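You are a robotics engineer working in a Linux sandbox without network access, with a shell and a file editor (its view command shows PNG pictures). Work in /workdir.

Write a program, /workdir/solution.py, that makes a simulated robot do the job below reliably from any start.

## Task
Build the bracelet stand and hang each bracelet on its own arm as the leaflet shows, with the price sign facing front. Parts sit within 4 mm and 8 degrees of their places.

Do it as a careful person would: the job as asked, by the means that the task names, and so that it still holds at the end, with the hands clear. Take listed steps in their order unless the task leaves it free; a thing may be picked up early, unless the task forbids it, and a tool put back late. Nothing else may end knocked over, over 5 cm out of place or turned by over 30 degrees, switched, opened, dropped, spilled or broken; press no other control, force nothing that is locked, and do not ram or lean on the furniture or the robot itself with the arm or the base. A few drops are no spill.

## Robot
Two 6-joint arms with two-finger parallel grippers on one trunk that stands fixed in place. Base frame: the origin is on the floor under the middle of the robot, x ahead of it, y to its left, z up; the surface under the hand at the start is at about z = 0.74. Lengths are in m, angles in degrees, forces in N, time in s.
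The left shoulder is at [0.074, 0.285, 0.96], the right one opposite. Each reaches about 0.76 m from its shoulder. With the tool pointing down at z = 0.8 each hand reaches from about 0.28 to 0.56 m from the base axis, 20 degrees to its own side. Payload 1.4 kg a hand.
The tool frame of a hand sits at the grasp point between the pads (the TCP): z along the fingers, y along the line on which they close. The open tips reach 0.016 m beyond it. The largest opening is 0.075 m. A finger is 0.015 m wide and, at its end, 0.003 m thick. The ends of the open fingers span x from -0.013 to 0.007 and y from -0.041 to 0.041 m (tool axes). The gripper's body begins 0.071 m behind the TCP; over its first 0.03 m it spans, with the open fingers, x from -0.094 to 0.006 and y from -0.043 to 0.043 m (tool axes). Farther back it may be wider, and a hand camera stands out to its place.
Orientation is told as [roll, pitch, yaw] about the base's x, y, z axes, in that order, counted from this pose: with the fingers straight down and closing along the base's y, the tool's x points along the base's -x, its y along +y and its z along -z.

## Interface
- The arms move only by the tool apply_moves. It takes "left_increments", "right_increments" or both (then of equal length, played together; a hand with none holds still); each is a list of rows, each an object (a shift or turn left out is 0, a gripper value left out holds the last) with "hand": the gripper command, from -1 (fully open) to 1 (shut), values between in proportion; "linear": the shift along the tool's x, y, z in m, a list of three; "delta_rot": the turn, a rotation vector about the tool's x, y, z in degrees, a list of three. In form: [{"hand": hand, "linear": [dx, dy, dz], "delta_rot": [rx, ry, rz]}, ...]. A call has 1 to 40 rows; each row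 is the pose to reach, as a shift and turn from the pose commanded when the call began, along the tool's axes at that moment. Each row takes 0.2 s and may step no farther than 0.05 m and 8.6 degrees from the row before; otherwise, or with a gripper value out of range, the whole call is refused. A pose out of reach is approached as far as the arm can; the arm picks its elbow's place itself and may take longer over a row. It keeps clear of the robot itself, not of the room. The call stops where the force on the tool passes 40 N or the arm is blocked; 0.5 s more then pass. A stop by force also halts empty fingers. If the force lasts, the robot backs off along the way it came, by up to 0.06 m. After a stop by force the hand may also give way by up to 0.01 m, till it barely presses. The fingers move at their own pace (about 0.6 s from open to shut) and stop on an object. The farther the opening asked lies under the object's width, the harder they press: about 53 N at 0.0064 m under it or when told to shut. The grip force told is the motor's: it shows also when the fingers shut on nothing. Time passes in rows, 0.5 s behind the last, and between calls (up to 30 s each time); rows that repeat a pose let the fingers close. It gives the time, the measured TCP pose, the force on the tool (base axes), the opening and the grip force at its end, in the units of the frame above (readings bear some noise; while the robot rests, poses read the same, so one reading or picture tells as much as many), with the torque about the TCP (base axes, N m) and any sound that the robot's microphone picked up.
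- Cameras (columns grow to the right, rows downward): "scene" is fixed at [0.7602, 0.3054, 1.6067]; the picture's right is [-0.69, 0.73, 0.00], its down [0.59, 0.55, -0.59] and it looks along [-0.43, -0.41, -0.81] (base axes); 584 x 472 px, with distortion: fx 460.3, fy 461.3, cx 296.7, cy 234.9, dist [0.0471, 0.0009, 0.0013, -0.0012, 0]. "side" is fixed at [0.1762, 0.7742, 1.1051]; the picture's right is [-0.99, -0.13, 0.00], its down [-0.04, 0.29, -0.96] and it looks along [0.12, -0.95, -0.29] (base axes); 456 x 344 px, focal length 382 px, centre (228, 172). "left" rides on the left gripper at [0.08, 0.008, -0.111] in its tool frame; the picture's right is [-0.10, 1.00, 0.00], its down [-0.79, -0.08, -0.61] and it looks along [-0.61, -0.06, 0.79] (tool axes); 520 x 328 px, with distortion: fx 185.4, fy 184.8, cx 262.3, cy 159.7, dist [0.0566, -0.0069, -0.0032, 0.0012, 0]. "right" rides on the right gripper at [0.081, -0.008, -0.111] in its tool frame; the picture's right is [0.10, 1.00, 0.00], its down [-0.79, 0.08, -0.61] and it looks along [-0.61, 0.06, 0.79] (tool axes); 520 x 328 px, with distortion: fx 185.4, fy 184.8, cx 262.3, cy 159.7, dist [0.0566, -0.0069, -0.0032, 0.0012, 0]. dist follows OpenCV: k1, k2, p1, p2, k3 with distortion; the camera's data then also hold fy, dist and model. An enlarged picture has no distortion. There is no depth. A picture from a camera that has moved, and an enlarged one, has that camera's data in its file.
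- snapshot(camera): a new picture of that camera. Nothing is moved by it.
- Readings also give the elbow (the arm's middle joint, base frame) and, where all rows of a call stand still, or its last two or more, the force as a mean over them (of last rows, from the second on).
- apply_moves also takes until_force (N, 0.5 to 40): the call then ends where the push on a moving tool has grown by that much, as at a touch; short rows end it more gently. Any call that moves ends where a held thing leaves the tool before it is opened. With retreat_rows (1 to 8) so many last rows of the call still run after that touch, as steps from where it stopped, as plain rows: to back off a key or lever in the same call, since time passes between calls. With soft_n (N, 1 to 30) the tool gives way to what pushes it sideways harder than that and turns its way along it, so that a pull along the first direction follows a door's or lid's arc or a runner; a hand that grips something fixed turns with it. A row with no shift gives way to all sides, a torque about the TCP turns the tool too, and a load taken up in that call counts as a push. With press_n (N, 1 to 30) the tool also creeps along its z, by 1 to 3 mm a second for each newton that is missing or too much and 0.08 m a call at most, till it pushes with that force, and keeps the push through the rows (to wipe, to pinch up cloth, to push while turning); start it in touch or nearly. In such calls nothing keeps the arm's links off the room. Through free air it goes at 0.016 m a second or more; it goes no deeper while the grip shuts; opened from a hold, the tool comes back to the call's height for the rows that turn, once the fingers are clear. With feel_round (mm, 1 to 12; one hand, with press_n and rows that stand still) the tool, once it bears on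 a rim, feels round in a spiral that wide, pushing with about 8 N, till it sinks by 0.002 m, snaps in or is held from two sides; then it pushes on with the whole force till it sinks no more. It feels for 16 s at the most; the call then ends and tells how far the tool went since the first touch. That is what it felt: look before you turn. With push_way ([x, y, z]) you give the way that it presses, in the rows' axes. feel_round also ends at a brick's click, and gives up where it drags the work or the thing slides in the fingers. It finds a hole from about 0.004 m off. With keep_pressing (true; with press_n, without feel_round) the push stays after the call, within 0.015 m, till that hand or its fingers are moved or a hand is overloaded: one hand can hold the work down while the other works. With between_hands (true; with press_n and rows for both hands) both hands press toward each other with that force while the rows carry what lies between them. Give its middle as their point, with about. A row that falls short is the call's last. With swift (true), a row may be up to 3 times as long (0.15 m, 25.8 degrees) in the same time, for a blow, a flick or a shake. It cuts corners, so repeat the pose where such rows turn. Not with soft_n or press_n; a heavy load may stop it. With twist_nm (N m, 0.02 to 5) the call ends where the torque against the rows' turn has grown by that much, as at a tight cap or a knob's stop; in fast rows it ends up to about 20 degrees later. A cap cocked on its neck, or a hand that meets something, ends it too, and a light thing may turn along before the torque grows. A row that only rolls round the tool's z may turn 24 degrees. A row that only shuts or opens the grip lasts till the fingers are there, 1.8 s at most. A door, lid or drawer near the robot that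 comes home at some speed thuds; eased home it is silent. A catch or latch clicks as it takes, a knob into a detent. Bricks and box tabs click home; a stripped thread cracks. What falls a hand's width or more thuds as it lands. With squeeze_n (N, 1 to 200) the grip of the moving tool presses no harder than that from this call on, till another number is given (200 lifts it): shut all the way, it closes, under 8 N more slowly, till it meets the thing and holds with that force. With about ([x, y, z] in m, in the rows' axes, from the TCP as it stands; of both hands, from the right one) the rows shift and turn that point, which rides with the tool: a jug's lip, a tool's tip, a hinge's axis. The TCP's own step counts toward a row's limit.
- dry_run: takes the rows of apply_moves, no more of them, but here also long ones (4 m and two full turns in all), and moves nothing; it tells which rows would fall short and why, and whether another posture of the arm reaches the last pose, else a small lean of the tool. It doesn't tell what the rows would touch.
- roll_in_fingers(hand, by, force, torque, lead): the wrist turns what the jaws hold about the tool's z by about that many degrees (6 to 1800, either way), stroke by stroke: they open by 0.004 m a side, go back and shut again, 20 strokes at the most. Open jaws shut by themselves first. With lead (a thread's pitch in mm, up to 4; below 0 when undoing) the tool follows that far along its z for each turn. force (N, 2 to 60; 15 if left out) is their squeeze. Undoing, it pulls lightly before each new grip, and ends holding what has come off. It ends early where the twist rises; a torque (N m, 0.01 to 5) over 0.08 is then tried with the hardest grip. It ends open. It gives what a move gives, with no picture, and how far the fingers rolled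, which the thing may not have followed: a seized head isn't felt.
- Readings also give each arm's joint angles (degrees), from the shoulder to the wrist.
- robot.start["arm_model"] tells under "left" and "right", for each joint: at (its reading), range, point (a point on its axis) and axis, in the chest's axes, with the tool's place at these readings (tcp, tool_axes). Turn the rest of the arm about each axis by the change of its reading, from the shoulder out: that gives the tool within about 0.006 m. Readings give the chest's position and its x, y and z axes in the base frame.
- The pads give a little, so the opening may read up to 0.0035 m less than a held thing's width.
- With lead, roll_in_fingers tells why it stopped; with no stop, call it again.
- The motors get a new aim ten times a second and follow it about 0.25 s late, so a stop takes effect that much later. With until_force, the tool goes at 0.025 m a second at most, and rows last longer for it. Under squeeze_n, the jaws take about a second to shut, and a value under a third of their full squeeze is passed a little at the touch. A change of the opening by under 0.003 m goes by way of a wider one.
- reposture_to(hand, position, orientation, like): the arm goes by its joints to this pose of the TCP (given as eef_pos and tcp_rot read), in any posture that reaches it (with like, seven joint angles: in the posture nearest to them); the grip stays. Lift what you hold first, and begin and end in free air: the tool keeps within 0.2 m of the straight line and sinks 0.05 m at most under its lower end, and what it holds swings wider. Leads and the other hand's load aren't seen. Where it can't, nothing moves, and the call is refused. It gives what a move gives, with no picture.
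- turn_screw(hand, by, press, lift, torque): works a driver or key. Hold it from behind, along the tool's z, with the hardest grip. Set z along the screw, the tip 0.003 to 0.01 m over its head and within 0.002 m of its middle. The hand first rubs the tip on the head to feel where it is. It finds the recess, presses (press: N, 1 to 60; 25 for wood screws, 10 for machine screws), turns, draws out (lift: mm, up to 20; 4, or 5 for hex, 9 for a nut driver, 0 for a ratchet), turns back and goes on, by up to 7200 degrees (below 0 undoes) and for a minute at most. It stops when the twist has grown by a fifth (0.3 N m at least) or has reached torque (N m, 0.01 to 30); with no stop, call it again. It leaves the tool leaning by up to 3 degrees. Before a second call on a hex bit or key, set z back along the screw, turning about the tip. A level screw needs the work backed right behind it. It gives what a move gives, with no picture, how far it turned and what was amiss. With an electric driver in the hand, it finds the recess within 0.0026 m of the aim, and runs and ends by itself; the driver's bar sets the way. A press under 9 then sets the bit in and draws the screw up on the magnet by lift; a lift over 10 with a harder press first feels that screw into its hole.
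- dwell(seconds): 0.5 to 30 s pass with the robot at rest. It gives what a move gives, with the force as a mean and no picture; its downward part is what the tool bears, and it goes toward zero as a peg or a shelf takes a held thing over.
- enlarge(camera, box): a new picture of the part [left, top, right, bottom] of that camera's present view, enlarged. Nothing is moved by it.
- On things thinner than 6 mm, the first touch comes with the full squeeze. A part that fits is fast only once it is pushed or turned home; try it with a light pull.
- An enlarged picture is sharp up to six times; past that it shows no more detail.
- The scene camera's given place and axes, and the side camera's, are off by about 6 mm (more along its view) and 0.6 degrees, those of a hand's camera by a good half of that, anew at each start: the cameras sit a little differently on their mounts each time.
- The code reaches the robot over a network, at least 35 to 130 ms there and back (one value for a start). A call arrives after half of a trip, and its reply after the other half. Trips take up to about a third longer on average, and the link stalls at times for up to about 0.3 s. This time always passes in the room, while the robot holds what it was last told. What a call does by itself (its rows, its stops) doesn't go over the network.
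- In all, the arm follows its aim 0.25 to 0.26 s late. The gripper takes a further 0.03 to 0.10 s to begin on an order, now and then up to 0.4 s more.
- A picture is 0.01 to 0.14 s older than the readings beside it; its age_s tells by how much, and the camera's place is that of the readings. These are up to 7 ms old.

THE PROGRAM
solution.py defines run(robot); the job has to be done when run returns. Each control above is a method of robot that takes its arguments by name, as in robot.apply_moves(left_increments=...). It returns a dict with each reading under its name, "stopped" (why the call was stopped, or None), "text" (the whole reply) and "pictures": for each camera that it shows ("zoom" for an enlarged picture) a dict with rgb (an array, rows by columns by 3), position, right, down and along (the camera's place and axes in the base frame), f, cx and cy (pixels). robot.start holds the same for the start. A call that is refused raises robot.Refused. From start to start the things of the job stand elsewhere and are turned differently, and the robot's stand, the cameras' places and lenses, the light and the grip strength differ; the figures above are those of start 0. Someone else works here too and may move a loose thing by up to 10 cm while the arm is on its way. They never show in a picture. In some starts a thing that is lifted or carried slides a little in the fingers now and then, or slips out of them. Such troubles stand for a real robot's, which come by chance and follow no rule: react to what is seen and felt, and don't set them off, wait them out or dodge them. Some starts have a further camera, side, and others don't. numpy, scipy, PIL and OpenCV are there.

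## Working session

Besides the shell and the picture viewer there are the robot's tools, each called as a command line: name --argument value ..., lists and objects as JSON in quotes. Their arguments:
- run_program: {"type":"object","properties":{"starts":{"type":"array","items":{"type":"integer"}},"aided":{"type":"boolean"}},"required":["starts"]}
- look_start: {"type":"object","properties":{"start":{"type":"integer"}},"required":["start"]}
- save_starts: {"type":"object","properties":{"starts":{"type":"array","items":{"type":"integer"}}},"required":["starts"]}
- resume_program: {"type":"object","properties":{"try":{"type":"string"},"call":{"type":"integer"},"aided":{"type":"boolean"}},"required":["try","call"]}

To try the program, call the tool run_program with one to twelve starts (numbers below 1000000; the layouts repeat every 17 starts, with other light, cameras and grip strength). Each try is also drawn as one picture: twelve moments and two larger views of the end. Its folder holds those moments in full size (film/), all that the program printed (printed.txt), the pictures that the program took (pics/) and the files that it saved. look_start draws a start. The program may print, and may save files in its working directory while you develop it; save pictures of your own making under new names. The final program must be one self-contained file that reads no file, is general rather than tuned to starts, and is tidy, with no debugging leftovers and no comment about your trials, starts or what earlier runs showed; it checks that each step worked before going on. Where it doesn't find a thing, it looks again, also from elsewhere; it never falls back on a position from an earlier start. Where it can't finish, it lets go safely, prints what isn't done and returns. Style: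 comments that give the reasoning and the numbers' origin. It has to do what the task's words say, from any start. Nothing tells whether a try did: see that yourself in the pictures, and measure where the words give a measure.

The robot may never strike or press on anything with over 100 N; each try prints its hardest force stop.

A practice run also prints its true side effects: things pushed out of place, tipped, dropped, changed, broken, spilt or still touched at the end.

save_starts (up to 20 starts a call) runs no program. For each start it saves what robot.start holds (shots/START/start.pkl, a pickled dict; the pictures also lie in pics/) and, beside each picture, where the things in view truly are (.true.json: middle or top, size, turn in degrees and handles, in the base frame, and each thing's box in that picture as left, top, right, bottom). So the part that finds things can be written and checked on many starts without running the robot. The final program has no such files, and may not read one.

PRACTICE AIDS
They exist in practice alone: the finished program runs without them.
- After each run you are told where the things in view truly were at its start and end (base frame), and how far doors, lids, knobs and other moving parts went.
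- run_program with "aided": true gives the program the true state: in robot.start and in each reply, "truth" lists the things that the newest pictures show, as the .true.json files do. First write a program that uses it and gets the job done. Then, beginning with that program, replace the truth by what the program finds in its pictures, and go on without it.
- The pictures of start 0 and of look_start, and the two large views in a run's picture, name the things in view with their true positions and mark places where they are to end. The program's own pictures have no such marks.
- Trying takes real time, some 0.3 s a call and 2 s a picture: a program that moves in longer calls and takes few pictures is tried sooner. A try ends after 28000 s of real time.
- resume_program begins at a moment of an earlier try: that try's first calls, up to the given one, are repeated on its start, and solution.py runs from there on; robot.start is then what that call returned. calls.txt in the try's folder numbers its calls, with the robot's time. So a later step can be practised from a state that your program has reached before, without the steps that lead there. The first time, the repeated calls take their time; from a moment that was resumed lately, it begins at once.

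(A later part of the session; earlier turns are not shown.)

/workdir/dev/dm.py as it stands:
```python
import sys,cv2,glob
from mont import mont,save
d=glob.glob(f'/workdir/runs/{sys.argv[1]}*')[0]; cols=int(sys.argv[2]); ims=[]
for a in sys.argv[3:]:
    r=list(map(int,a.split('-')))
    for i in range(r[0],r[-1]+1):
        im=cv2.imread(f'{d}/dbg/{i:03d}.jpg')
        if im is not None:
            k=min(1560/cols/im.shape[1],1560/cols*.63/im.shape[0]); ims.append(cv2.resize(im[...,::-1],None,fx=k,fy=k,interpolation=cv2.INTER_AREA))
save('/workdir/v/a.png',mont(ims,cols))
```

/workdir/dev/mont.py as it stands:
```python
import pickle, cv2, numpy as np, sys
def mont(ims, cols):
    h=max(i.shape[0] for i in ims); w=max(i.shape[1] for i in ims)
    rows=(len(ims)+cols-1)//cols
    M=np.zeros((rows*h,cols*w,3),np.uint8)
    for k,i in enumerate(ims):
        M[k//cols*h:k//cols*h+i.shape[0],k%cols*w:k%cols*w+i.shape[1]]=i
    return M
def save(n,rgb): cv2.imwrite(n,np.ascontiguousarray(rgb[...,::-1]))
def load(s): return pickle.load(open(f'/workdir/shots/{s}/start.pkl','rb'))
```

run_program --starts '[50,51,53,54,55,56,57,58,59,60,61,63]' --aided true

```text
start 50: the program ran to its end; ended at 1344 s after 587 calls; force stops 0; side effects: none; picture: runs/034_start50/film.png
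truly, at the start (base frame, m): stand base middle [0.533, -0.117, 0.753], turned -94.0 degrees; short post middle [0.34, -0.203, 0.785], turned -34.0 degrees; linen bracelet bar middle [0.5, 0.184, 0.756], turned -90.0 degrees; medium post middle [0.623, -0.303, 0.818], turned -70.0 degrees; linen bracelet bar middle [0.569, 0.15, 0.756], turned -84.0 degrees; tall post middle [0.671, -0.435, 0.846], turned -70.0 degrees; linen bracelet bar middle [0.641, 0.103, 0.756], turned -89.0 degrees; red stone bracelet middle [0.451, -0.386, 0.786], turned -74.0 degrees; orange stone bracelet middle [0.384, 0.116, 0.786], turned -108.0 degrees; green stone bracelet middle [0.401, 0.168, 0.786], turned -108.0 degrees; black stone bracelet middle [0.42, -0.281, 0.786], turned -74.0 degrees; blue stone bracelet middle [0.436, -0.334, 0.786], turned -74.0 degrees; pink stone bracelet middle [0.367, 0.061, 0.786], turned -108.0 degrees; bracelet price sign middle [0.569, -0.355, 0.779], turned -70.0 degrees; ring cone middle [0.336, -0.435, 0.776], turned 98.0 degrees; bracelet holder middle [0.436, -0.335, 0.754], turned -74.0 degrees
truly, at the end (base frame, m): stand base middle [0.533, -0.117, 0.753], turned -94.0 degrees; short post middle [0.488, -0.114, 0.793], turned -4.0 degrees; linen bracelet bar middle [0.488, -0.114, 0.836], turned -94.0 degrees; medium post middle [0.562, -0.119, 0.82], turned -94.0 degrees; linen bracelet bar middle [0.562, -0.119, 0.891], turned -94.0 degrees; tall post middle [0.637, -0.124, 0.848], turned -93.0 degrees; linen bracelet bar middle [0.637, -0.124, 0.946], turned 87.0 degrees; red stone bracelet middle [0.491, -0.06, 0.824], turned -93.0 degrees; orange stone bracelet middle [0.484, -0.165, 0.824], turned -94.0 degrees; green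 stone bracelet middle [0.566, -0.066, 0.879], turned -92.0 degrees; black stone bracelet middle [0.559, -0.17, 0.879], turned -94.0 degrees; blue stone bracelet middle [0.64, -0.07, 0.934], turned -94.0 degrees; pink stone bracelet middle [0.634, -0.178, 0.934], turned 87.0 degrees; bracelet price sign middle [0.428, -0.065, 0.781], turned -94.0 degrees; ring cone middle [0.421, -0.164, 0.79], turned 145.0 degrees; bracelet holder middle [0.441, -0.33, 0.754], turned -80.0 degrees
truth: pin 2/1 blu 2/0 bla 1/0 gre 1/2 ora 1/0 red 2/1
tall:59 medium:37 short:41 bar:50 bar:42 bar:36 cone:31 sign:50 pink:32 blue:25 black:24 green:26 orange:25 red:27 | calls 586 cpu 63 real 1359

start 51: the program ran to its end; ended at 479 s after 179 calls; force stops 0; side effects: w stand post medium is still touched; picture: runs/034_start51/film.png
truly, at the start (base frame, m): stand base middle [0.278, -0.158, 0.753], turned -104.0 degrees; short post middle [0.593, -0.492, 0.785], turned 150.0 degrees; linen bracelet bar middle [0.361, 0.088, 0.756], turned -60.0 degrees; medium post middle [0.394, -0.343, 0.818], turned -91.0 degrees; linen bracelet bar middle [0.381, 0.259, 0.756], turned -1.0 degrees; tall post middle [0.39, -0.483, 0.846], turned -91.0 degrees; linen bracelet bar middle [0.498, -0.082, 0.756], turned 93.0 degrees; red stone bracelet middle [0.231, -0.444, 0.786], turned -91.0 degrees; orange stone bracelet middle [0.228, 0.093, 0.786], turned -77.0 degrees; green stone bracelet middle [0.215, 0.146, 0.786], turned -77.0 degrees; black stone bracelet middle [0.232, -0.334, 0.786], turned -91.0 degrees; blue stone bracelet middle [0.232, -0.389, 0.786], turned -91.0 degrees; pink stone bracelet middle [0.241, 0.037, 0.786], turned -77.0 degrees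; bracelet price sign middle [0.325, -0.372, 0.779], turned -91.0 degrees; ring cone middle [0.336, -0.548, 0.776], turned 177.0 degrees; bracelet holder middle [0.228, 0.091, 0.754], turned -77.0 degrees
truly, at the end (base frame, m): stand base middle [0.313, -0.146, 0.753], turned -119.0 degrees; short post middle [0.273, -0.124, 0.793], turned -119.0 degrees; linen bracelet bar middle [0.361, 0.088, 0.756], turned -60.0 degrees; medium post middle [0.342, -0.16, 0.822], turned -119.0 degrees; linen bracelet bar middle [0.381, 0.259, 0.756], turned -1.0 degrees; tall post middle [0.404, -0.197, 0.848], turned -119.0 degrees; linen bracelet bar middle [0.498, -0.082, 0.756], turned 93.0 degrees; red stone bracelet middle [0.231, -0.444, 0.786], turned -91.0 degrees; orange stone bracelet middle [0.228, 0.093, 0.786], turned -77.0 degrees; green stone bracelet middle [0.215, 0.146, 0.786], turned -77.0 degrees; black stone bracelet middle [0.232, -0.334, 0.786], turned -91.0 degrees; blue stone bracelet middle [0.232, -0.389, 0.786], turned -91.0 degrees; pink stone bracelet middle [0.241, 0.037, 0.786], turned -77.0 degrees; bracelet price sign middle [0.325, -0.372, 0.779], turned -91.0 degrees; ring cone middle [0.336, -0.548, 0.776], turned 177.0 degrees; parts block middle [0.359, -0.418, 0.752], turned -91.0 degrees
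lse seen for b, seen in verdict.items()}
               ~~~~~~~~~~^^^^^^^^^^^^^^^^^^
  File "solution.py", line 1606, in second_fit
    match = Match(view, bodies, int(5 * tries * size))
  File "solution.py", line 990, in __init__
    self.sweep(narrow)
    ~~~~~~~~~~^^^^^^^^
  File "solution.py", line 1021, in sweep
    points, u, normals = view.trace(body.shape, T, self.others + things[:k] + things[k + 1:], not tip)
                         ~~~~~~~~~~^^^^^^^^^^^^^^^^^^^^^^^^^^^^^^^^^^^^^^^^^^^^^^^^^^^^^^^^^^^^^^^^^^^
  File "solution.py", line 871, in trace
    marks = np.arange(0.5, ends[-1])
                           ~~~~^^^^
IndexError: index -1 is out of bounds for axis 0 with size 0

truth: BAD medium post [-1.8  3.2  2. ] 0 BAD  bar [-145.7  176.8  -80. ] 32 BAD  bar [-145.7  101.8 -135. ] 32 BAD  bar [-145.7   26.8 -190. ] 32 BAD cone [285.4 324.  -14. ] 0 BAD sign [236.8 229.1  -2. ] 28 pin 344/42! blu 343/28! bla 178/28! gre 314/42! ora 266/42! red 374/28!
tall:30 medium:40 short:50 [c174 p49 left arm: pose out of reach] | calls 178 cpu 50 real 528

start 53: the program ran to its end; ended at 1510 s after 726 calls; force stops 0; side effects: none; picture: runs/034_start53/film.png
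truly, at the start (base frame, m): stand base middle [0.311, -0.024, 0.753], turned -90.0 degrees; short post middle [0.347, -0.238, 0.785], turned -173.0 degrees; linen bracelet bar middle [0.398, 0.226, 0.756], turned -86.0 degrees; medium post middle [0.522, -0.231, 0.818], turned -93.0 degrees; linen bracelet bar middle [0.539, 0.028, 0.756], turned 93.0 degrees; tall post middle [0.514, -0.37, 0.846], turned -93.0 degrees; linen bracelet bar middle [0.471, 0.207, 0.756], turned 96.0 degrees; red stone bracelet middle [0.236, -0.369, 0.786], turned -78.0 degrees; orange stone bracelet middle [0.246, 0.222, 0.786], turned -89.0 degrees; green stone bracelet middle [0.245, 0.277, 0.786], turned -89.0 degrees; black stone bracelet middle [0.212, -0.261, 0.786], turned -78.0 degrees; blue stone bracelet middle [0.224, -0.315, 0.786], turned -78.0 degrees; pink stone bracelet middle [0.247, 0.165, 0.786], turned -89.0 degrees; bracelet price sign middle [0.452, -0.257, 0.779], turned -93.0 degrees; ring cone middle [0.596, -0.202, 0.776], turned 135.0 degrees; bracelet holder middle [0.246, 0.221, 0.754], turned -89.0 degrees
truly, at the end (base frame, m): stand base middle [0.311, -0.024, 0.753], turned -90.0 degrees; short post middle [0.266, -0.024, 0.793], turned -90.0 degrees; linen bracelet bar middle [0.266, -0.024, 0.836], turned 90.0 degrees; medium post middle [0.341, -0.024, 0.82], turned -90.0 degrees; linen bracelet bar middle [0.416, -0.025, 0.946], turned 90.0 degrees; tall post middle [0.416, -0.025, 0.848], turned -90.0 degrees; linen bracelet bar middle [0.341, -0.024, 0.891], turned 90.0 degrees; red stone bracelet middle [0.266, 0.029, 0.824], turned -90.0 degrees; orange stone bracelet middle [0.266, -0.076, 0.824], turned -91.0 degrees; green stone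 bracelet middle [0.341, 0.028, 0.879], turned -90.0 degrees; black stone bracelet middle [0.341, -0.076, 0.879], turned -90.0 degrees; blue stone bracelet middle [0.416, 0.028, 0.934], turned -89.0 degrees; pink stone bracelet middle [0.417, -0.078, 0.934], turned -89.0 degrees; bracelet price sign middle [0.203, 0.021, 0.781], turned -90.0 degrees; ring cone middle [0.203, -0.079, 0.79], turned -169.0 degrees; bracelet holder middle [0.224, -0.317, 0.754], turned -78.0 degrees
truth: pin 3/1 blu 1/1 bla 1/0 gre 1/0 ora 1/-1 red 1/0
tall:29 medium:31 short:32 bar:41 bar:36 [c226 p72 the bar is not between the fingers] [c266 p76 left arm: stopped in row 14 (left hand): the held thing left the tool; the commanded pose is now the measured one] bar:44 cone:48 sign:89 pink:27 blue:32 black:32 green:36 orange:28 red:35 | calls 725 cpu 71 real 1430

start 54: the program ran to its end; ended at 1171 s after 509 calls; force stops 0; side effects: none; picture: runs/034_start54/film.png
truly, at the start (base frame, m): stand base middle [0.349, -0.124, 0.753], turned -96.0 degrees; short post middle [0.666, -0.324, 0.785], turned -137.0 degrees; linen bracelet bar middle [0.399, 0.131, 0.756], turned -90.0 degrees; medium post middle [0.469, -0.301, 0.818], turned -97.0 degrees; linen bracelet bar middle [0.451, 0.212, 0.756], turned 92.0 degrees; tall post middle [0.451, -0.44, 0.846], turned -97.0 degrees; linen bracelet bar middle [0.517, 0.218, 0.756], turned -88.0 degrees; red stone bracelet middle [0.258, -0.402, 0.786], turned -87.0 degrees; orange stone bracelet middle [0.268, 0.095, 0.786], turned -80.0 degrees; green stone bracelet middle [0.259, 0.149, 0.786], turned -80.0 degrees; black stone bracelet middle [0.253, -0.292, 0.786], turned -87.0 degrees; blue stone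 bracelet middle [0.255, -0.347, 0.786], turned -87.0 degrees; pink stone bracelet middle [0.278, 0.038, 0.786], turned -80.0 degrees; bracelet price sign middle [0.398, -0.322, 0.779], turned -97.0 degrees; ring cone middle [0.595, -0.289, 0.776], turned -142.0 degrees; bracelet holder middle [0.268, 0.094, 0.754], turned -80.0 degrees
truly, at the end (base frame, m): stand base middle [0.349, -0.124, 0.753], turned -96.0 degrees; short post middle [0.304, -0.119, 0.793], turned -6.0 degrees; linen bracelet bar middle [0.304, -0.12, 0.836], turned -96.0 degrees; medium post middle [0.378, -0.127, 0.82], turned -96.0 degrees; linen bracelet bar middle [0.378, -0.127, 0.891], turned 84.0 degrees; tall post middle [0.453, -0.134, 0.848], turned -95.0 degrees; linen bracelet bar middle [0.453, -0.134, 0.946], turned -95.0 degrees; red stone bracelet middle [0.309, -0.067, 0.824], turned -96.0 degrees; orange stone bracelet middle [0.298, -0.172, 0.824], turned -96.0 degrees; green stone bracelet middle [0.384, -0.075, 0.879], turned -96.0 degrees; black stone bracelet middle [0.373, -0.178, 0.879], turned -96.0 degrees; blue stone bracelet middle [0.458, -0.083, 0.934], turned -95.0 degrees; pink stone bracelet middle [0.449, -0.186, 0.934], turned -95.0 degrees; bracelet price sign middle [0.245, -0.069, 0.781], turned -96.0 degrees; ring cone middle [0.236, -0.168, 0.79], turned -80.0 degrees; bracelet holder middle [0.255, -0.349, 0.754], turned -87.0 degrees
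truth: pin 2/1 blu 0/1 bla 1/0 gre 1/0 ora 1/0 red 1/0
tall:31 medium:32 short:39 bar:32 bar:31 bar:30 cone:32 sign:41 pink:27 blue:25 black:26 green:28 orange:30 red:26 | calls 508 cpu 62 real 1170

start 55: the program ran to its end; ended at 1454 s after 581 calls; force stops 0; side effects: none; picture: runs/034_start55/film.png
truly, at the start (base frame, m): stand base middle [0.373, -0.04, 0.753], turned -98.0 degrees; short post middle [0.592, -0.12, 0.785], turned 94.0 degrees; linen bracelet bar middle [0.423, 0.193, 0.756], turned -88.0 degrees; medium post middle [0.553, -0.271, 0.818], turned -103.0 degrees; linen bracelet bar middle [0.492, 0.222, 0.756], turned -82.0 degrees; tall post middle [0.521, -0.407, 0.846], turned -103.0 degrees; linen bracelet bar middle [0.591, 0.087, 0.756], turned -88.0 degrees; red stone bracelet middle [0.336, -0.367, 0.786], turned -68.0 degrees; orange stone bracelet middle [0.319, 0.223, 0.786], turned -70.0 degrees; green stone bracelet middle [0.3, 0.275, 0.786], turned -70.0 degrees; black stone bracelet middle [0.294, -0.265, 0.786], turned -68.0 degrees; blue stone bracelet middle [0.315, -0.316, 0.786], turned -68.0 degrees; pink stone bracelet middle [0.338, 0.169, 0.786], turned -70.0 degrees; bracelet price sign middle [0.48, -0.284, 0.779], turned -103.0 degrees; ring cone middle [0.64, -0.279, 0.776], turned 77.0 degrees; bracelet holder middle [0.319, 0.222, 0.754], turned -70.0 degrees
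truly, at the end (base frame, m): stand base middle [0.373, -0.04, 0.753], turned -98.0 degrees; short post middle [0.328, -0.033, 0.793], turned 172.0 degrees; linen bracelet bar middle [0.328, -0.033, 0.836], turned -98.0 degrees; medium post middle [0.403, -0.044, 0.82], turned -98.0 degrees; linen bracelet bar middle [0.403, -0.044, 0.891], turned -98.0 degrees; tall post middle [0.477, -0.055, 0.848], turned -98.0 degrees; linen bracelet bar middle [0.477, -0.055, 0.946], turned -98.0 degrees; red stone bracelet middle [0.336, 0.018, 0.824], turned -98.0 degrees; orange stone bracelet middle [0.321, -0.086, 0.824], turned -99.0 degrees; green stone bracelet middle [0.41, 0.006, 0.879], turned -96.0 degrees; black stone bracelet middle [0.395, -0.097, 0.879], turned -98.0 degrees; blue stone bracelet middle [0.484, -0.006, 0.934], turned -99.0 degrees; pink stone bracelet middle [0.469, -0.106, 0.934], turned -99.0 degrees; bracelet price sign middle [0.272, 0.02, 0.781], turned -99.0 degrees; ring cone middle [0.258, -0.078, 0.79], turned 110.0 degrees; bracelet holder middle [0.315, -0.317, 0.754], turned -68.0 degrees
truth: pin 0/-1 blu 3/-1 bla 2/0 gre 2/2 ora 1/-1 red 1/0
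tall:39 medium:33 short:32 bar:31 bar:41 bar:29 cone:44 sign:32 pink:32 blue:32 black:32 green:36 orange:27 red:45 | calls 580 cpu 63 real 1422

start 56: the program ran to its end; ended at 1615 s after 664 calls; force stops 0; side effects: none; picture: runs/034_start56/film.png
truly, at the start (base frame, m): stand base middle [0.476, -0.159, 0.753], turned -83.0 degrees; short post middle [0.46, -0.317, 0.785], turned -179.0 degrees; linen bracelet bar middle [0.45, 0.086, 0.756], turned -97.0 degrees; medium post middle [0.59, -0.361, 0.818], turned -86.0 degrees; linen bracelet bar middle [0.534, 0.106, 0.756], turned -88.0 degrees; tall post middle [0.601, -0.501, 0.846], turned -86.0 degrees; linen bracelet bar middle [0.617, 0.105, 0.756], turned -89.0 degrees; red stone bracelet middle [0.353, -0.43, 0.786], turned -108.0 degrees; orange stone bracelet middle [0.336, 0.08, 0.786], turned -70.0 degrees; green stone bracelet middle [0.317, 0.132, 0.786], turned -70.0 degrees; black stone bracelet middle [0.386, -0.326, 0.786], turned -108.0 degrees; blue stone bracelet middle [0.37, -0.378, 0.786], turned -108.0 degrees; pink stone bracelet middle [0.356, 0.026, 0.786], turned -70.0 degrees; bracelet price sign middle [0.525, -0.396, 0.779], turned -86.0 degrees; ring cone middle [0.635, -0.418, 0.776], turned 85.0 degrees; bracelet holder middle [0.369, -0.379, 0.754], turned -108.0 degrees
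truly, at the end (base frame, m): stand base middle [0.476, -0.159, 0.753], turned -83.0 degrees; short post middle [0.432, -0.164, 0.793], turned -173.0 degrees; linen bracelet bar middle [0.506, -0.155, 0.891], turned -83.0 degrees; medium post middle [0.506, -0.155, 0.82], turned -83.0 degrees; linen bracelet bar middle [0.432, -0.164, 0.836], turned -83.0 degrees; tall post middle [0.58, -0.146, 0.848], turned -82.0 degrees; linen bracelet bar middle [0.58, -0.146, 0.946], turned 98.0 degrees; red stone bracelet middle [0.425, -0.111, 0.824], turned -83.0 degrees; orange stone bracelet middle [0.438, -0.216, 0.824], turned -83.0 degrees; green stone bracelet middle [0.499, -0.101, 0.879], turned -82.0 degrees; black stone bracelet middle [0.513, -0.206, 0.879], turned -83.0 degrees; blue stone bracelet middle [0.573, -0.094, 0.934], turned -82.0 degrees; pink stone bracelet middle [0.587, -0.198, 0.934], turned -82.0 degrees; bracelet price sign middle [0.363, -0.128, 0.781], turned -83.0 degrees; ring cone middle [0.376, -0.227, 0.79], turned 49.0 degrees; bracelet holder middle [0.369, -0.379, 0.754], turned -108.0 degrees
truth: pin 1/1 blu 1/1 bla 2/0 gre 3/1 ora 1/0 red 2/0
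tall:87 medium:35 short:65 bar:50 [c285 p85 left arm: stopped in row 24 (left hand): the held thing left the tool; the commanded pose is now the measured one] bar:36 [c321 p102 the bar has not been found] bar:35 cone:33 sign:34 pink:25 blue:31 black:33 green:26 orange:28 red:31 | calls 663 cpu 72 real 1672

start 57: the program ran to its end; ended at 1697 s after 750 calls; force stops 0; side effects: none; picture: runs/034_start57/film.png
truly, at the start (base frame, m): stand base middle [0.317, -0.002, 0.753], turned -89.0 degrees; short post middle [0.324, -0.321, 0.785], turned -62.0 degrees; linen bracelet bar middle [0.56, 0.147, 0.756], turned 92.0 degrees; medium post middle [0.628, -0.18, 0.818], turned -112.0 degrees; linen bracelet bar middle [0.353, 0.204, 0.756], turned -82.0 degrees; tall post middle [0.574, -0.309, 0.846], turned -112.0 degrees; linen bracelet bar middle [0.503, 0.147, 0.756], turned -91.0 degrees; red stone bracelet middle [0.216, -0.279, 0.786], turned -101.0 degrees; orange stone bracelet middle [0.24, 0.239, 0.786], turned -90.0 degrees; green stone bracelet middle [0.24, 0.294, 0.786], turned -90.0 degrees; black stone bracelet middle [0.237, -0.171, 0.786], turned -101.0 degrees; blue stone bracelet middle [0.226, -0.225, 0.786], turned -101.0 degrees; pink stone bracelet middle [0.241, 0.181, 0.786], turned -90.0 degrees; bracelet price sign middle [0.553, -0.181, 0.779], turned -112.0 degrees; ring cone middle [0.551, -0.098, 0.776], turned -109.0 degrees; bracelet holder middle [0.24, 0.238, 0.754], turned -90.0 degrees
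truly, at the end (base frame, m): stand base middle [0.317, -0.002, 0.753], turned -89.0 degrees; short post middle [0.272, -0.002, 0.793], turned 91.0 degrees; linen bracelet bar middle [0.422, 0.0, 0.946], turned 90.0 degrees; medium post middle [0.347, -0.001, 0.82], turned -89.0 degrees; linen bracelet bar middle [0.272, -0.002, 0.836], turned -89.0 degrees; tall post middle [0.422, 0.0, 0.848], turned -90.0 degrees; linen bracelet bar middle [0.347, -0.001, 0.891], turned -89.0 degrees; red stone bracelet middle [0.271, 0.051, 0.824], turned -88.0 degrees; orange stone bracelet middle [0.273, -0.054, 0.824], turned -89.0 degrees; green stone bracelet middle [0.346, 0.052, 0.879], turned -91.0 degrees; black stone bracelet middle [0.348, -0.053, 0.879], turned -89.0 degrees; blue stone bracelet middle [0.421, 0.051, 0.934], turned -90.0 degrees; pink stone bracelet middle [0.422, -0.053, 0.934], turned -90.0 degrees; bracelet price sign middle [0.208, 0.041, 0.781], turned -89.0 degrees; ring cone middle [0.21, -0.058, 0.79], turned -10.0 degrees; bracelet holder middle [0.24, 0.238, 0.754], turned -90.0 degrees
truth: pin 1/-1 blu 1/-1 bla 1/0 gre 2/-2 ora 1/0 red 2/1
tall:35 medium:33 short:35 bar:44 bar:39 bar:40 cone:50 [c399 p130 the right arm would meet the robot's body] [c443 p146 the right arm would meet the robot's body] sign:57 pink:40 blue:27 black:26 green:35 orange:26 red:34 | calls 749 cpu 89 real 1747

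start 58: the program ran to its end; ended at 1812 s after 787 calls; force stops 0; side effects: none; picture: runs/034_start58/film.png
truly, at the start (base frame, m): stand base middle [0.506, -0.15, 0.753], turned -96.0 degrees; short post middle [0.55, -0.567, 0.785], turned 143.0 degrees; linen bracelet bar middle [0.547, 0.079, 0.756], turned -74.0 degrees; medium post middle [0.644, -0.33, 0.818], turned -97.0 degrees; linen bracelet bar middle [0.342, 0.185, 0.756], turned 84.0 degrees; tall post middle [0.627, -0.469, 0.846], turned -97.0 degrees; linen bracelet bar middle [0.686, 0.097, 0.756], turned 71.0 degrees; red stone bracelet middle [0.455, -0.428, 0.786], turned -80.0 degrees; orange stone bracelet middle [0.427, 0.101, 0.786], turned -92.0 degrees; green stone bracelet middle [0.429, 0.156, 0.786], turned -92.0 degrees; black stone bracelet middle [0.436, -0.319, 0.786], turned -80.0 degrees; blue stone bracelet middle [0.445, -0.374, 0.786], turned -80.0 degrees; pink stone bracelet middle [0.425, 0.044, 0.786], turned -92.0 degrees; bracelet price sign middle [0.573, -0.351, 0.779], turned -97.0 degrees; ring cone middle [0.448, -0.498, 0.776], turned -129.0 degrees; bracelet holder middle [0.446, -0.375, 0.754], turned -80.0 degrees
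truly, at the end (base frame, m): stand base middle [0.506, -0.15, 0.753], turned -96.0 degrees; short post middle [0.461, -0.145, 0.793], turned 174.0 degrees; linen bracelet bar middle [0.535, -0.153, 0.891], turned -96.0 degrees; medium post middle [0.535, -0.153, 0.82], turned -96.0 degrees; linen bracelet bar middle [0.461, -0.145, 0.836], turned 84.0 degrees; tall post middle [0.61, -0.161, 0.848], turned -97.0 degrees; linen bracelet bar middle [0.61, -0.161, 0.946], turned 83.0 degrees; red stone bracelet middle [0.467, -0.089, 0.824], turned -95.0 degrees; orange stone bracelet middle [0.455, -0.197, 0.824], turned -95.0 degrees; green stone bracelet middle [0.541, -0.101, 0.879], turned -95.0 degrees; black stone bracelet middle [0.53, -0.206, 0.879], turned -96.0 degrees; blue stone bracelet middle [0.617, -0.108, 0.934], turned -97.0 degrees; pink stone bracelet middle [0.603, -0.214, 0.934], turned -98.0 degrees; bracelet price sign middle [0.403, -0.093, 0.781], turned -97.0 degrees; ring cone middle [0.392, -0.193, 0.79], turned 171.0 degrees; bracelet holder middle [0.446, -0.375, 0.754], turned -80.0 degrees
truth: pin 2/-2 blu 2/-1 bla 1/0 gre 1/1 ora 0/1 red 5/1!
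tall:73 medium:40 short:40 bar:35 bar:32 bar:40 cone:31 [c473 p144 the sign does not enter its joint] sign:85 pink:29 blue:25 black:24 green:30 orange:31 red:26 | calls 786 cpu 72 real 1897

start 59: the program ran to its end; ended at 1275 s after 550 calls; force stops 0; side effects: none; picture: runs/034_start59/film.png
truly, at the start (base frame, m): stand base middle [0.466, -0.098, 0.753], turned -88.0 degrees; short post middle [0.725, -0.495, 0.785], turned 77.0 degrees; linen bracelet bar middle [0.452, 0.151, 0.756], turned -96.0 degrees; medium post middle [0.536, -0.337, 0.818], turned -79.0 degrees; linen bracelet bar middle [0.529, 0.113, 0.756], turned -80.0 degrees; tall post middle [0.562, -0.475, 0.846], turned -79.0 degrees; linen bracelet bar middle [0.606, 0.169, 0.756], turned 85.0 degrees; red stone bracelet middle [0.361, -0.369, 0.786], turned -96.0 degrees; orange stone bracelet middle [0.352, 0.178, 0.786], turned -91.0 degrees; green stone bracelet middle [0.352, 0.233, 0.786], turned -91.0 degrees; black stone bracelet middle [0.374, -0.26, 0.786], turned -96.0 degrees; blue stone bracelet middle [0.368, -0.315, 0.786], turned -96.0 degrees; pink stone bracelet middle [0.351, 0.12, 0.786], turned -91.0 degrees; bracelet price sign middle [0.475, -0.379, 0.779], turned -79.0 degrees; ring cone middle [0.652, -0.372, 0.776], turned -80.0 degrees; bracelet holder middle [0.352, 0.176, 0.754], turned -91.0 degrees
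truly, at the end (base frame, m): stand base middle [0.466, -0.098, 0.753], turned -88.0 degrees; short post middle [0.421, -0.099, 0.793], turned 92.0 degrees; linen bracelet bar middle [0.421, -0.099, 0.836], turned -88.0 degrees; medium post middle [0.496, -0.097, 0.82], turned -88.0 degrees; linen bracelet bar middle [0.495, -0.097, 0.891], turned -88.0 degrees; tall post middle [0.571, -0.094, 0.848], turned -88.0 degrees; linen bracelet bar middle [0.571, -0.094, 0.946], turned -88.0 degrees; red stone bracelet middle [0.419, -0.047, 0.824], turned -88.0 degrees; orange stone bracelet middle [0.422, -0.152, 0.824], turned -88.0 degrees; green stone bracelet middle [0.494, -0.043, 0.879], turned -88.0 degrees; black stone bracelet middle [0.497, -0.149, 0.879], turned -88.0 degrees; blue stone bracelet middle [0.569, -0.043, 0.934], turned -87.0 degrees; pink stone bracelet middle [0.573, -0.148, 0.934], turned -89.0 degrees; bracelet price sign middle [0.356, -0.057, 0.781], turned -88.0 degrees; ring cone middle [0.359, -0.156, 0.79], turned -84.0 degrees; bracelet holder middle [0.367, -0.316, 0.754], turned -96.0 degrees
truth: pin 2/-1 blu 1/1 bla 0/0 gre 2/0 ora 0/0 red 1/0
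tall:42 medium:33 short:30 bar:62 bar:32 bar:31 cone:36 sign:42 pink:27 blue:26 black:25 green:25 orange:25 red:29 | calls 549 cpu 67 real 1325

start 60: the program ran to its end; ended at 1363 s after 583 calls; force stops 0; side effects: none; picture: runs/034_start60/film.png
truly, at the start (base frame, m): stand base middle [0.388, -0.011, 0.753], turned -79.0 degrees; short post middle [0.426, -0.277, 0.785], turned 124.0 degrees; linen bracelet bar middle [0.426, 0.267, 0.756], turned -93.0 degrees; medium post middle [0.604, -0.212, 0.818], turned -108.0 degrees; linen bracelet bar middle [0.497, 0.271, 0.756], turned -101.0 degrees; tall post middle [0.561, -0.345, 0.846], turned -108.0 degrees; linen bracelet bar middle [0.591, 0.128, 0.756], turned 79.0 degrees; red stone bracelet middle [0.307, -0.32, 0.786], turned -69.0 degrees; orange stone bracelet middle [0.331, 0.227, 0.786], turned -96.0 degrees; green stone bracelet middle [0.337, 0.282, 0.786], turned -96.0 degrees; black stone bracelet middle [0.267, -0.217, 0.786], turned -69.0 degrees; blue stone bracelet middle [0.287, -0.269, 0.786], turned -69.0 degrees; pink stone bracelet middle [0.325, 0.17, 0.786], turned -96.0 degrees; bracelet price sign middle [0.53, -0.219, 0.779], turned -108.0 degrees; ring cone middle [0.394, -0.374, 0.776], turned -26.0 degrees; bracelet holder middle [0.331, 0.226, 0.754], turned -96.0 degrees
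truly, at the end (base frame, m): stand base middle [0.388, -0.011, 0.753], turned -79.0 degrees; short post middle [0.344, -0.019, 0.793], turned 101.0 degrees; linen bracelet bar middle [0.344, -0.019, 0.836], turned 101.0 degrees; medium post middle [0.418, -0.005, 0.82], turned -79.0 degrees; linen bracelet bar middle [0.418, -0.005, 0.891], turned -79.0 degrees; tall post middle [0.491, 0.009, 0.848], turned -79.0 degrees; linen bracelet bar middle [0.491, 0.009, 0.946], turned 101.0 degrees; red stone bracelet middle [0.334, 0.032, 0.824], turned -77.0 degrees; orange stone bracelet middle [0.354, -0.069, 0.824], turned -79.0 degrees; green stone bracelet middle [0.407, 0.048, 0.879], turned -78.0 degrees; black stone bracelet middle [0.428, -0.056, 0.879], turned -79.0 degrees; blue stone bracelet middle [0.481, 0.064, 0.934], turned -78.0 degrees; pink stone bracelet middle [0.501, -0.043, 0.934], turned -79.0 degrees; bracelet price sign middle [0.273, 0.013, 0.781], turned -79.0 degrees; ring cone middle [0.293, -0.085, 0.79], turned -18.0 degrees; bracelet holder middle [0.288, -0.27, 0.754], turned -69.0 degrees
truth: pin 1/0 blu 4/1! bla 2/0 gre 2/1 ora 2/0 red 1/2
tall:39 medium:31 short:36 bar:46 [c202 p54 the bar is not in its place] bar:33 bar:36 cone:38 sign:42 pink:26 blue:27 black:24 green:25 orange:26 red:28 | calls 582 cpu 72 real 1322

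start 61: the program ran to its end; ended at 1428 s after 608 calls; force stops 0; side effects: none; picture: runs/034_start61/film.png
truly, at the start (base frame, m): stand base middle [0.423, -0.02, 0.753], turned -86.0 degrees; short post middle [0.25, -0.251, 0.785], turned -147.0 degrees; linen bracelet bar middle [0.397, 0.252, 0.756], turned -84.0 degrees; medium post middle [0.54, -0.276, 0.818], turned -113.0 degrees; linen bracelet bar middle [0.466, 0.242, 0.756], turned -84.0 degrees; tall post middle [0.485, -0.404, 0.846], turned -113.0 degrees; linen bracelet bar middle [0.552, 0.208, 0.756], turned 70.0 degrees; red stone bracelet middle [0.325, -0.304, 0.786], turned -89.0 degrees; orange stone bracelet middle [0.28, 0.235, 0.786], turned -98.0 degrees; green stone bracelet middle [0.288, 0.289, 0.786], turned -98.0 degrees; black stone bracelet middle [0.324, -0.194, 0.786], turned -89.0 degrees; blue stone bracelet middle [0.325, -0.249, 0.786], turned -89.0 degrees; pink stone bracelet middle [0.272, 0.178, 0.786], turned -98.0 degrees; bracelet price sign middle [0.466, -0.276, 0.779], turned -113.0 degrees; ring cone middle [0.441, -0.231, 0.776], turned 105.0 degrees; bracelet holder middle [0.28, 0.233, 0.754], turned -98.0 degrees
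truly, at the end (base frame, m): stand base middle [0.423, -0.02, 0.753], turned -86.0 degrees; short post middle [0.378, -0.024, 0.793], turned 4.0 degrees; linen bracelet bar middle [0.378, -0.024, 0.836], turned -86.0 degrees; medium post middle [0.453, -0.018, 0.82], turned -86.0 degrees; linen bracelet bar middle [0.453, -0.018, 0.891], turned -86.0 degrees; tall post middle [0.527, -0.013, 0.848], turned -86.0 degrees; linen bracelet bar middle [0.527, -0.013, 0.946], turned -86.0 degrees; red stone bracelet middle [0.373, 0.031, 0.824], turned -85.0 degrees; orange stone bracelet middle [0.381, -0.076, 0.824], turned -86.0 degrees; green stone bracelet middle [0.449, 0.035, 0.879], turned -85.0 degrees; black stone bracelet middle [0.456, -0.07, 0.879], turned -86.0 degrees; blue stone bracelet middle [0.523, 0.042, 0.934], turned -85.0 degrees; pink stone bracelet middle [0.531, -0.066, 0.934], turned -86.0 degrees; bracelet price sign middle [0.312, 0.017, 0.781], turned -86.0 degrees; ring cone middle [0.319, -0.083, 0.79], turned 101.0 degrees; bracelet holder middle [0.325, -0.251, 0.754], turned -89.0 degrees
truth: pin 2/0 blu 3/1 bla 0/0 gre 1/1 ora 1/0 red 2/1
tall:33 medium:36 short:52 bar:66 [c234 p74 the bar is not in its place] bar:32 bar:35 cone:31 sign:39 pink:27 blue:28 black:25 green:27 orange:25 red:29 | calls 607 cpu 79 real 1449

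start 63: the program ran to its end; ended at 1233 s after 532 calls; force stops 0; side effects: none; picture: runs/034_start63/film.png
truly, at the start (base frame, m): stand base middle [0.418, -0.097, 0.753], turned -86.0 degrees; short post middle [0.75, -0.299, 0.785], turned 102.0 degrees; linen bracelet bar middle [0.488, 0.134, 0.756], turned -101.0 degrees; medium post middle [0.543, -0.28, 0.818], turned -81.0 degrees; linen bracelet bar middle [0.449, 0.31, 0.756], turned -175.0 degrees; tall post middle [0.565, -0.419, 0.846], turned -81.0 degrees; linen bracelet bar middle [0.603, 0.119, 0.756], turned -93.0 degrees; red stone bracelet middle [0.313, -0.401, 0.786], turned -91.0 degrees; orange stone bracelet middle [0.334, 0.145, 0.786], turned -105.0 degrees; green stone bracelet middle [0.348, 0.198, 0.786], turned -105.0 degrees; black stone bracelet middle [0.315, -0.291, 0.786], turned -91.0 degrees; blue stone bracelet middle [0.314, -0.346, 0.786], turned -91.0 degrees; pink stone bracelet middle [0.318, 0.089, 0.786], turned -105.0 degrees; bracelet price sign middle [0.48, -0.321, 0.779], turned -81.0 degrees; ring cone middle [0.484, -0.525, 0.776], turned -177.0 degrees; bracelet holder middle [0.333, 0.144, 0.754], turned -105.0 degrees
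truly, at the end (base frame, m): stand base middle [0.418, -0.097, 0.753], turned -86.0 degrees; short post middle [0.373, -0.1, 0.793], turned -176.0 degrees; linen bracelet bar middle [0.448, -0.095, 0.891], turned -86.0 degrees; medium post middle [0.448, -0.095, 0.82], turned -86.0 degrees; linen bracelet bar middle [0.373, -0.1, 0.836], turned 94.0 degrees; tall post middle [0.522, -0.09, 0.848], turned -86.0 degrees; linen bracelet bar middle [0.523, -0.09, 0.946], turned -86.0 degrees; red stone bracelet middle [0.369, -0.048, 0.824], turned -86.0 degrees; orange stone bracelet middle [0.376, -0.152, 0.824], turned 94.0 degrees; green stone bracelet middle [0.444, -0.043, 0.879], turned -86.0 degrees; black stone bracelet middle [0.451, -0.147, 0.879], turned -86.0 degrees; blue stone bracelet middle [0.519, -0.038, 0.934], turned -86.0 degrees; pink stone bracelet middle [0.526, -0.142, 0.934], turned -86.0 degrees; bracelet price sign middle [0.307, -0.059, 0.781], turned -86.0 degrees; ring cone middle [0.314, -0.16, 0.79], turned -46.0 degrees; bracelet holder middle [0.314, -0.347, 0.754], turned -91.0 degrees
truth: pin 1/0 blu 1/0 bla 0/0 gre 1/0 ora 0/0 red 1/0
tall:28 medium:28 short:47 bar:54 bar:33 bar:36 cone:36 sign:36 pink:26 blue:25 black:24 green:27 orange:28 red:26 | calls 531 cpu 63 real 1231
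```

```bash
cd /workdir; awk '/hardship/{f=1} f' runs/034_start51/log.txt | cut -c1-190 | head -50; python dev/dm.py 034_start51 3 46-51
```

```text
   hardship 40
   hardship [array([-0., -0.,  0.]), array([0., 0., 0.]), array([0., 0., 0.])] [40, np.float64(3.4784804579047797), 40]
drag c161 t404 cpu34 medium post
  >> 163 dry_run ['every row is in reach']
  p47 c165 left f191 medium post True 0.97/0.95/78 moved 6.3/0.8 +3/3
  p48 c167 left f267 medium post True 0.98/0.86/131 moved 5.3/1.3 +3/3
  slide c168 miss [-0.8 -1.1  1.1] 0.5 deg Fz -0 w 38.4 
  p49 c169 left f247 medium post True 0.96/0.92/139 moved 0.7/0.1 +3/3
  slide c170 miss [ 0.2 -1.3  0.8] 0.5 deg Fz 0 w 38.4 
  TRUTH 172 stand base [ 5.  2.  0. -2.]
  TRUTH 172 short post [ 5.  4.  0. -2.]
  TRUTH 172 medium post [ 7.  1.  1. -4.]
  TRUTH 172 tall post [ 4. -1.  0. -3.]
  slide c172 miss [-24.4  -1.6  -0.4] 5.1 deg Fz 2 w 23.0 
  TRUTH 173 stand base [15.  7.  0. -8.]
  TRUTH 173 short post [16. 12.  0. -8.]
  TRUTH 173 medium post [16.  3.  0. -6.]
  TRUTH 173 tall post [10. -6.  0. -7.]
  slide c173 miss [-26.5   0.4   0.8] 6.0 deg Fz 2 w 23.2 
  TRUTH 174 stand base [15.  3.  0. -5.]
  TRUTH 174 short post [17.  7.  0. -5.]
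  TRUTH 174 medium post [14.  1.  1. -5.]
  TRUTH 174 tall post [10. -6.  0. -5.]
  slide c174 miss [-23.    0.7   0.9] 5.2 deg Fz 0 w 23.2 
Trying again: left arm: pose out of reach
RECOVER 174 left arm: pose out of reach
checkpoint 174 t 460.8
  TRUTH 175 medium post [-3.  1.  0.  0.]
   hardship 40
   hardship [array([-0., -0.,  0.]), array([0., 0., 0.]), array([0., 0., 0.])] [40, np.float64(2.759302436948953), 40]
drag c175 t462 cpu47 medium post
  p50 c177 left f191 medium post False 0.00/0.00/0 moved 0.0/0.0 +0/3
lse seen for b, seen in verdict.items()}
               ~~~~~~~~~~^^^^^^^^^^^^^^^^^^
  File "solution.py", line 1606, in second_fit
    match = Match(view, bodies, int(5 * tries * size))
  File "solution.py", line 990, in __init__
    self.sweep(narrow)
    ~~~~~~~~~~^^^^^^^^
  File "solution.py", line 1021, in sweep
    points, u, normals = view.trace(body.shape, T, self.others + things[:k] + things[k + 1:], not tip)
                         ~~~~~~~~~~^^^^^^^^^^^^^^^^^^^^^^^^^^^^^^^^^^^^^^^^^^^^^^^^^^^^^^^^^^^^^^^^^^^
  File "solution.py", line 871, in trace
    marks = np.arange(0.5, ends[-1])
                           ~~~~^^^^
IndexError: index -1 is out of bounds for axis 0 with size 0

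truth: BAD medium post [-1.8  3.2  2. ] 0 BAD  bar [-145.7  176.8  -80. ] 32 BAD  bar [-145.7  101.8 -135. ] 32 BAD  bar [-145.7   26.8 -190. ] 32 BAD cone [285.4 324.  -14. ] 0 BAD sign [23
tall:30 medium:40 short:50 [c174 p49 left arm: pose out of reach] | calls 178 cpu 50 real 528[ WARN:0@0.021] global loadsave.cpp:275 findDecoder imread_('/workdir/runs/034_start51/dbg/051.jpg'): can't open/read file: check file path/integrity
```

View /workdir/v/a.png

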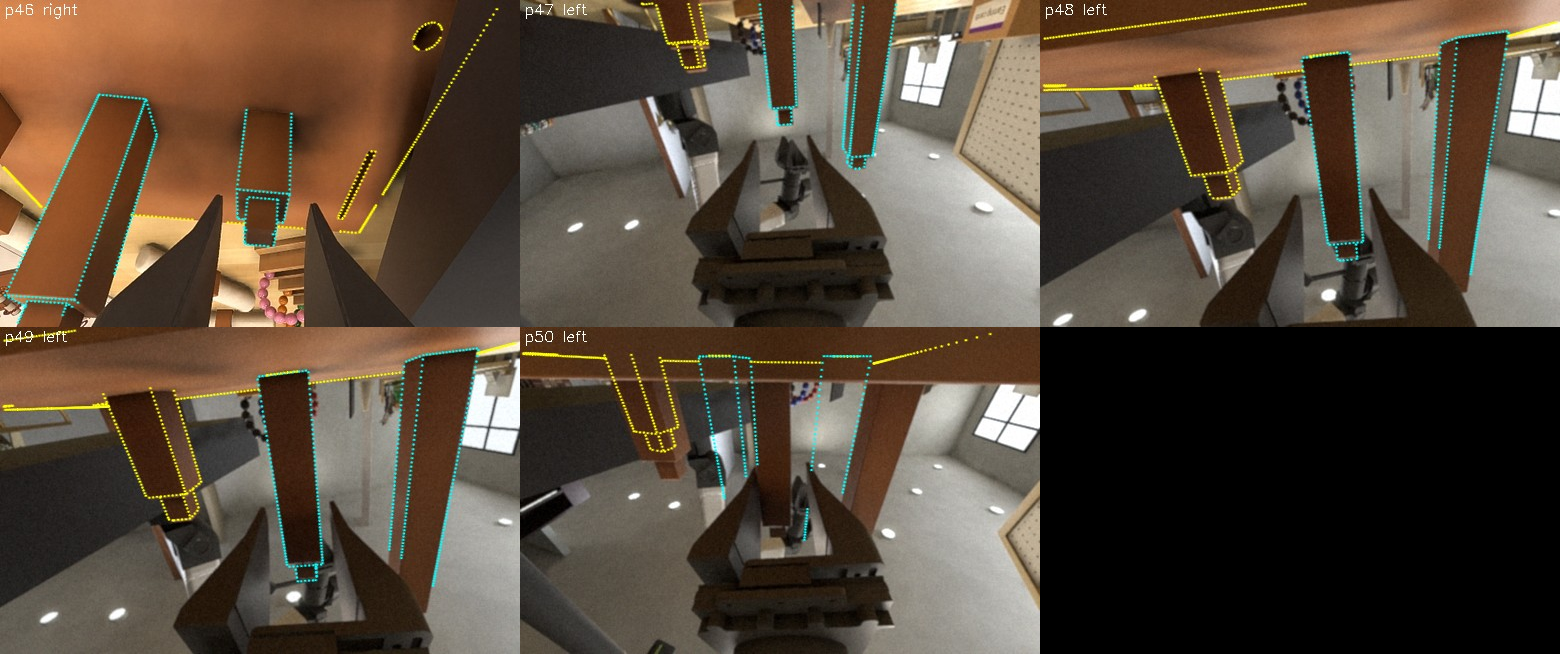

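```bash
cd /workdir; for s in 53 56 60 61; do echo == $s; grep -n "^pick.*bar\|^plug.*bar\|^take_over.*bar\|left the tool.*'\|^RECOVER\|seek bar\|^DONE bar\|set_down" runs/034_start$s/log.txt | cut -c1-140 | tail -n +4; done; awk '/^pick.*bar/{n++} n==3' runs/034_start53/log.txt | head -40 | cut -c1-150
```

```text
== 53
128:pick c129 t263 cpu19 left cost 1.7 at [0.5 0.  8.3] bar
136:plug c141 t299 cpu19 left cost 0.8 at [0.8 0.3 9.7] bar
168:DONE bar 41 [ 0.1 -0.2 -0.   0.1  0.1 -0.1]
170:pick c170 t361 cpu21 left cost 3.0 at [-33.3   0.   27.6] bar
178:plug c182 t390 cpu21 left cost 0.3 at [-34.    0.6  27.1] bar
207:DONE bar 36 [-0.1 -0.  -0.7  0.1 -0.   0. ]
209:pick c206 t432 cpu22 left cost 2.6 at [34.5  0.  10.5] bar
222:RECOVER 226 the bar is not between the fingers
226:   seek bar 0.95 [479.5 233.8 756.4] False
228:pick c255 t567 cpu27 left cost 2.8 at [29.  -0.   3.3] bar
236:plug c265 t590 cpu27 left cost 0.3 at [27.5 -0.6  1. ] bar
237:  >> 266 apply_moves ['stopped in row 14 (left hand): the held thing left the tool; the commanded pose is now the measured one']
239:RECOVER 266 left arm: stopped in row 14 (left hand): the held thing left the tool; the commanded pose is now the measured one
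249:   seek bar 0.89 [512.2 327.1 756.5] False
251:pick c303 t670 cpu30 left cost 2.7 at [-29.8   0.   22. ] bar
259:plug c313 t692 cpu30 left cost 0.5 at [-28.7  -0.1  21.5] bar
296:DONE bar 44 [ 0.1  0.   0.1 -0.1  0.2  0.2]
== 56
258:pick c223 t550 cpu20 left cost 3.3 at [46.1 -0.  37.3] bar
266:take_over c234 t584 cpu21 right cost 1.4 at [40.4 -0.   9.6] bar
275:plug c248 t618 cpu21 right cost 0.0 at [39.4  0.1 10.2] bar
303:DONE bar 50 [-0.   0.1  0.8  0.6  0.1 -0.2]
305:pick c273 t673 cpu25 left cost 3.8 at [-41.7   0.   47.8] bar
313:plug c284 t705 cpu25 left cost 0.6 at [-43.8   0.6  47.2] bar
314:  >> 285 apply_moves ['heard: thud', 'stopped in row 24 (left hand): the held thing left the tool; the commanded pose is now the measure
316:RECOVER 285 left arm: stopped in row 24 (left hand): the held thing left the tool; the commanded pose is now the measured one
319:pick c285 t711 cpu28 right cost 3.7 at [32.7 -0.  -7.3] bar
327:plug c296 t744 cpu28 right cost 0.1 at [33.8 -0.1 -6.9] bar
357:DONE bar 36 [ 0.   0.   0.1  0.3 -0.2 -0.3]
360:RECOVER 321 the bar has not been found
362:   seek bar 0.94 [554.1 135.  756.5] False
364:pick c348 t868 cpu34 left cost 3.6 at [-71.    0.   37.6] bar
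372:plug c358 t892 cpu34 left cost 0.3 at [-72.    0.4  38. ] bar
404:DONE bar 35 [ 0.   0.1  0.  -0.1 -0.2 -0. ]
== 60
144:pick c143 t310 cpu17 left cost 4.4 at [-45.6   0.   18.9] bar
152:plug c154 t342 cpu18 left cost 0.6 at [-45.9   0.6  18.4] bar
192:DONE bar 46 [ 0.   0.   0.1  0.1 -0.  -0.5]
194:pick c189 t408 cpu20 left cost 3.1 at [-37.7   0.   16.6] bar
202:RECOVER 202 the bar is not in its place
204:   seek bar 0.95 [558.9 250.7 756.4] False
206:pick c227 t527 cpu24 left cost 3.3 at [27.4 -0.   6.7] bar
214:plug c237 t548 cpu25 left cost 0.7 at [28.4 -0.1  6.2] bar
241:DONE bar 33 [ 0.  -0.2 -0.3  0.1  0.2 -0. ]
243:pick c260 t603 cpu26 left cost 2.9 at [-37.9   0.   16.5] bar
251:plug c271 t637 cpu26 left cost 0.3 at [-37.8  -0.   18.1] bar
280:DONE bar 36 [ 0.  -0.1 -0.3 -0.   0.4  0.1]
== 61
156:pick c157 t358 cpu24 left cost 1.0 at [-1.5  0.   8.9] bar
164:take_over c168 t393 cpu26 right cost 1.5 at [-26.7   0.   36.7] bar
173:plug c183 t437 cpu27 right cost 0.1 at [-27.2  -0.2  37.3] bar
222:DONE bar 66 [-0.   0.1  0.   0.1  0.2  0.3]
224:pick c223 t528 cpu29 left cost 3.5 at [-66.9   0.   32.2] bar
232:RECOVER 234 the bar is not in its place
236:   seek bar 0.94 [518.  293.9 756.4] False
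238:pick c261 t635 cpu33 left cost 3.4 at [-68.9   0.   19. ] bar
246:plug c271 t656 cpu34 left cost 0.4 at [-69.4   0.6  19. ] bar
272:DONE bar 32 [-0.   0.1 -0.1  0.3  0.2 -0.6]
274:pick c293 t695 cpu36 left cost 2.8 at [42.5 -0.   0.9] bar
282:plug c305 t726 cpu36 left cost 0.2 at [42.5 -0.8  3.3] bar
307:DONE bar 35 [-0.  -0.1 -0.5  0.2 -0.   0. ]
pick c206 t432 cpu22 left cost 2.6 at [34.5  0.  10.5] bar
  p66 c210 left f191 bar True 0.95/0.86/119 moved 3.1/0.4 
  p67 c212 left f281 bar False 0.00/0.00/0 moved 0.0/0.0 
  p68 c213 scene f2602 bar False 0.00/0.00/0 moved 0.0/0.0 
go_and_see c213 t454 cpu23 right bar
  p69 c216 right f191  +0/1
  p70 c217 right f304 bar True 0.84/0.75/143 moved 39.4/5.4 
  slide c220 miss [-1.6 -2.   6.1] 1.1 deg Fz 4 w 44.8 
  p71 c221 left f247 bar False 0.00/0.00/0 moved 0.0/0.0 
  p72 c222 scene f2582 bar True 0.98/0.95/235 moved 26.8/7.0 
  slide c223 miss [-24.2  -3.5  25.7] 5.9 deg Fz 11 w 44.2 
  slide c226 miss [ 0.5 -0.1  0.1] 0.1 deg Fz 1 w 45.1 
Trying again: the bar is not between the fingers
RECOVER 226 the bar is not between the fingers
checkpoint 226 t 491.1
  >> 235 dry_run ['every row is in reach']
  >> 246 dry_run ['every row is in reach']
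   seek bar 0.95 [479.5 233.8 756.4] False
checkpoint 255 t 567.0
```

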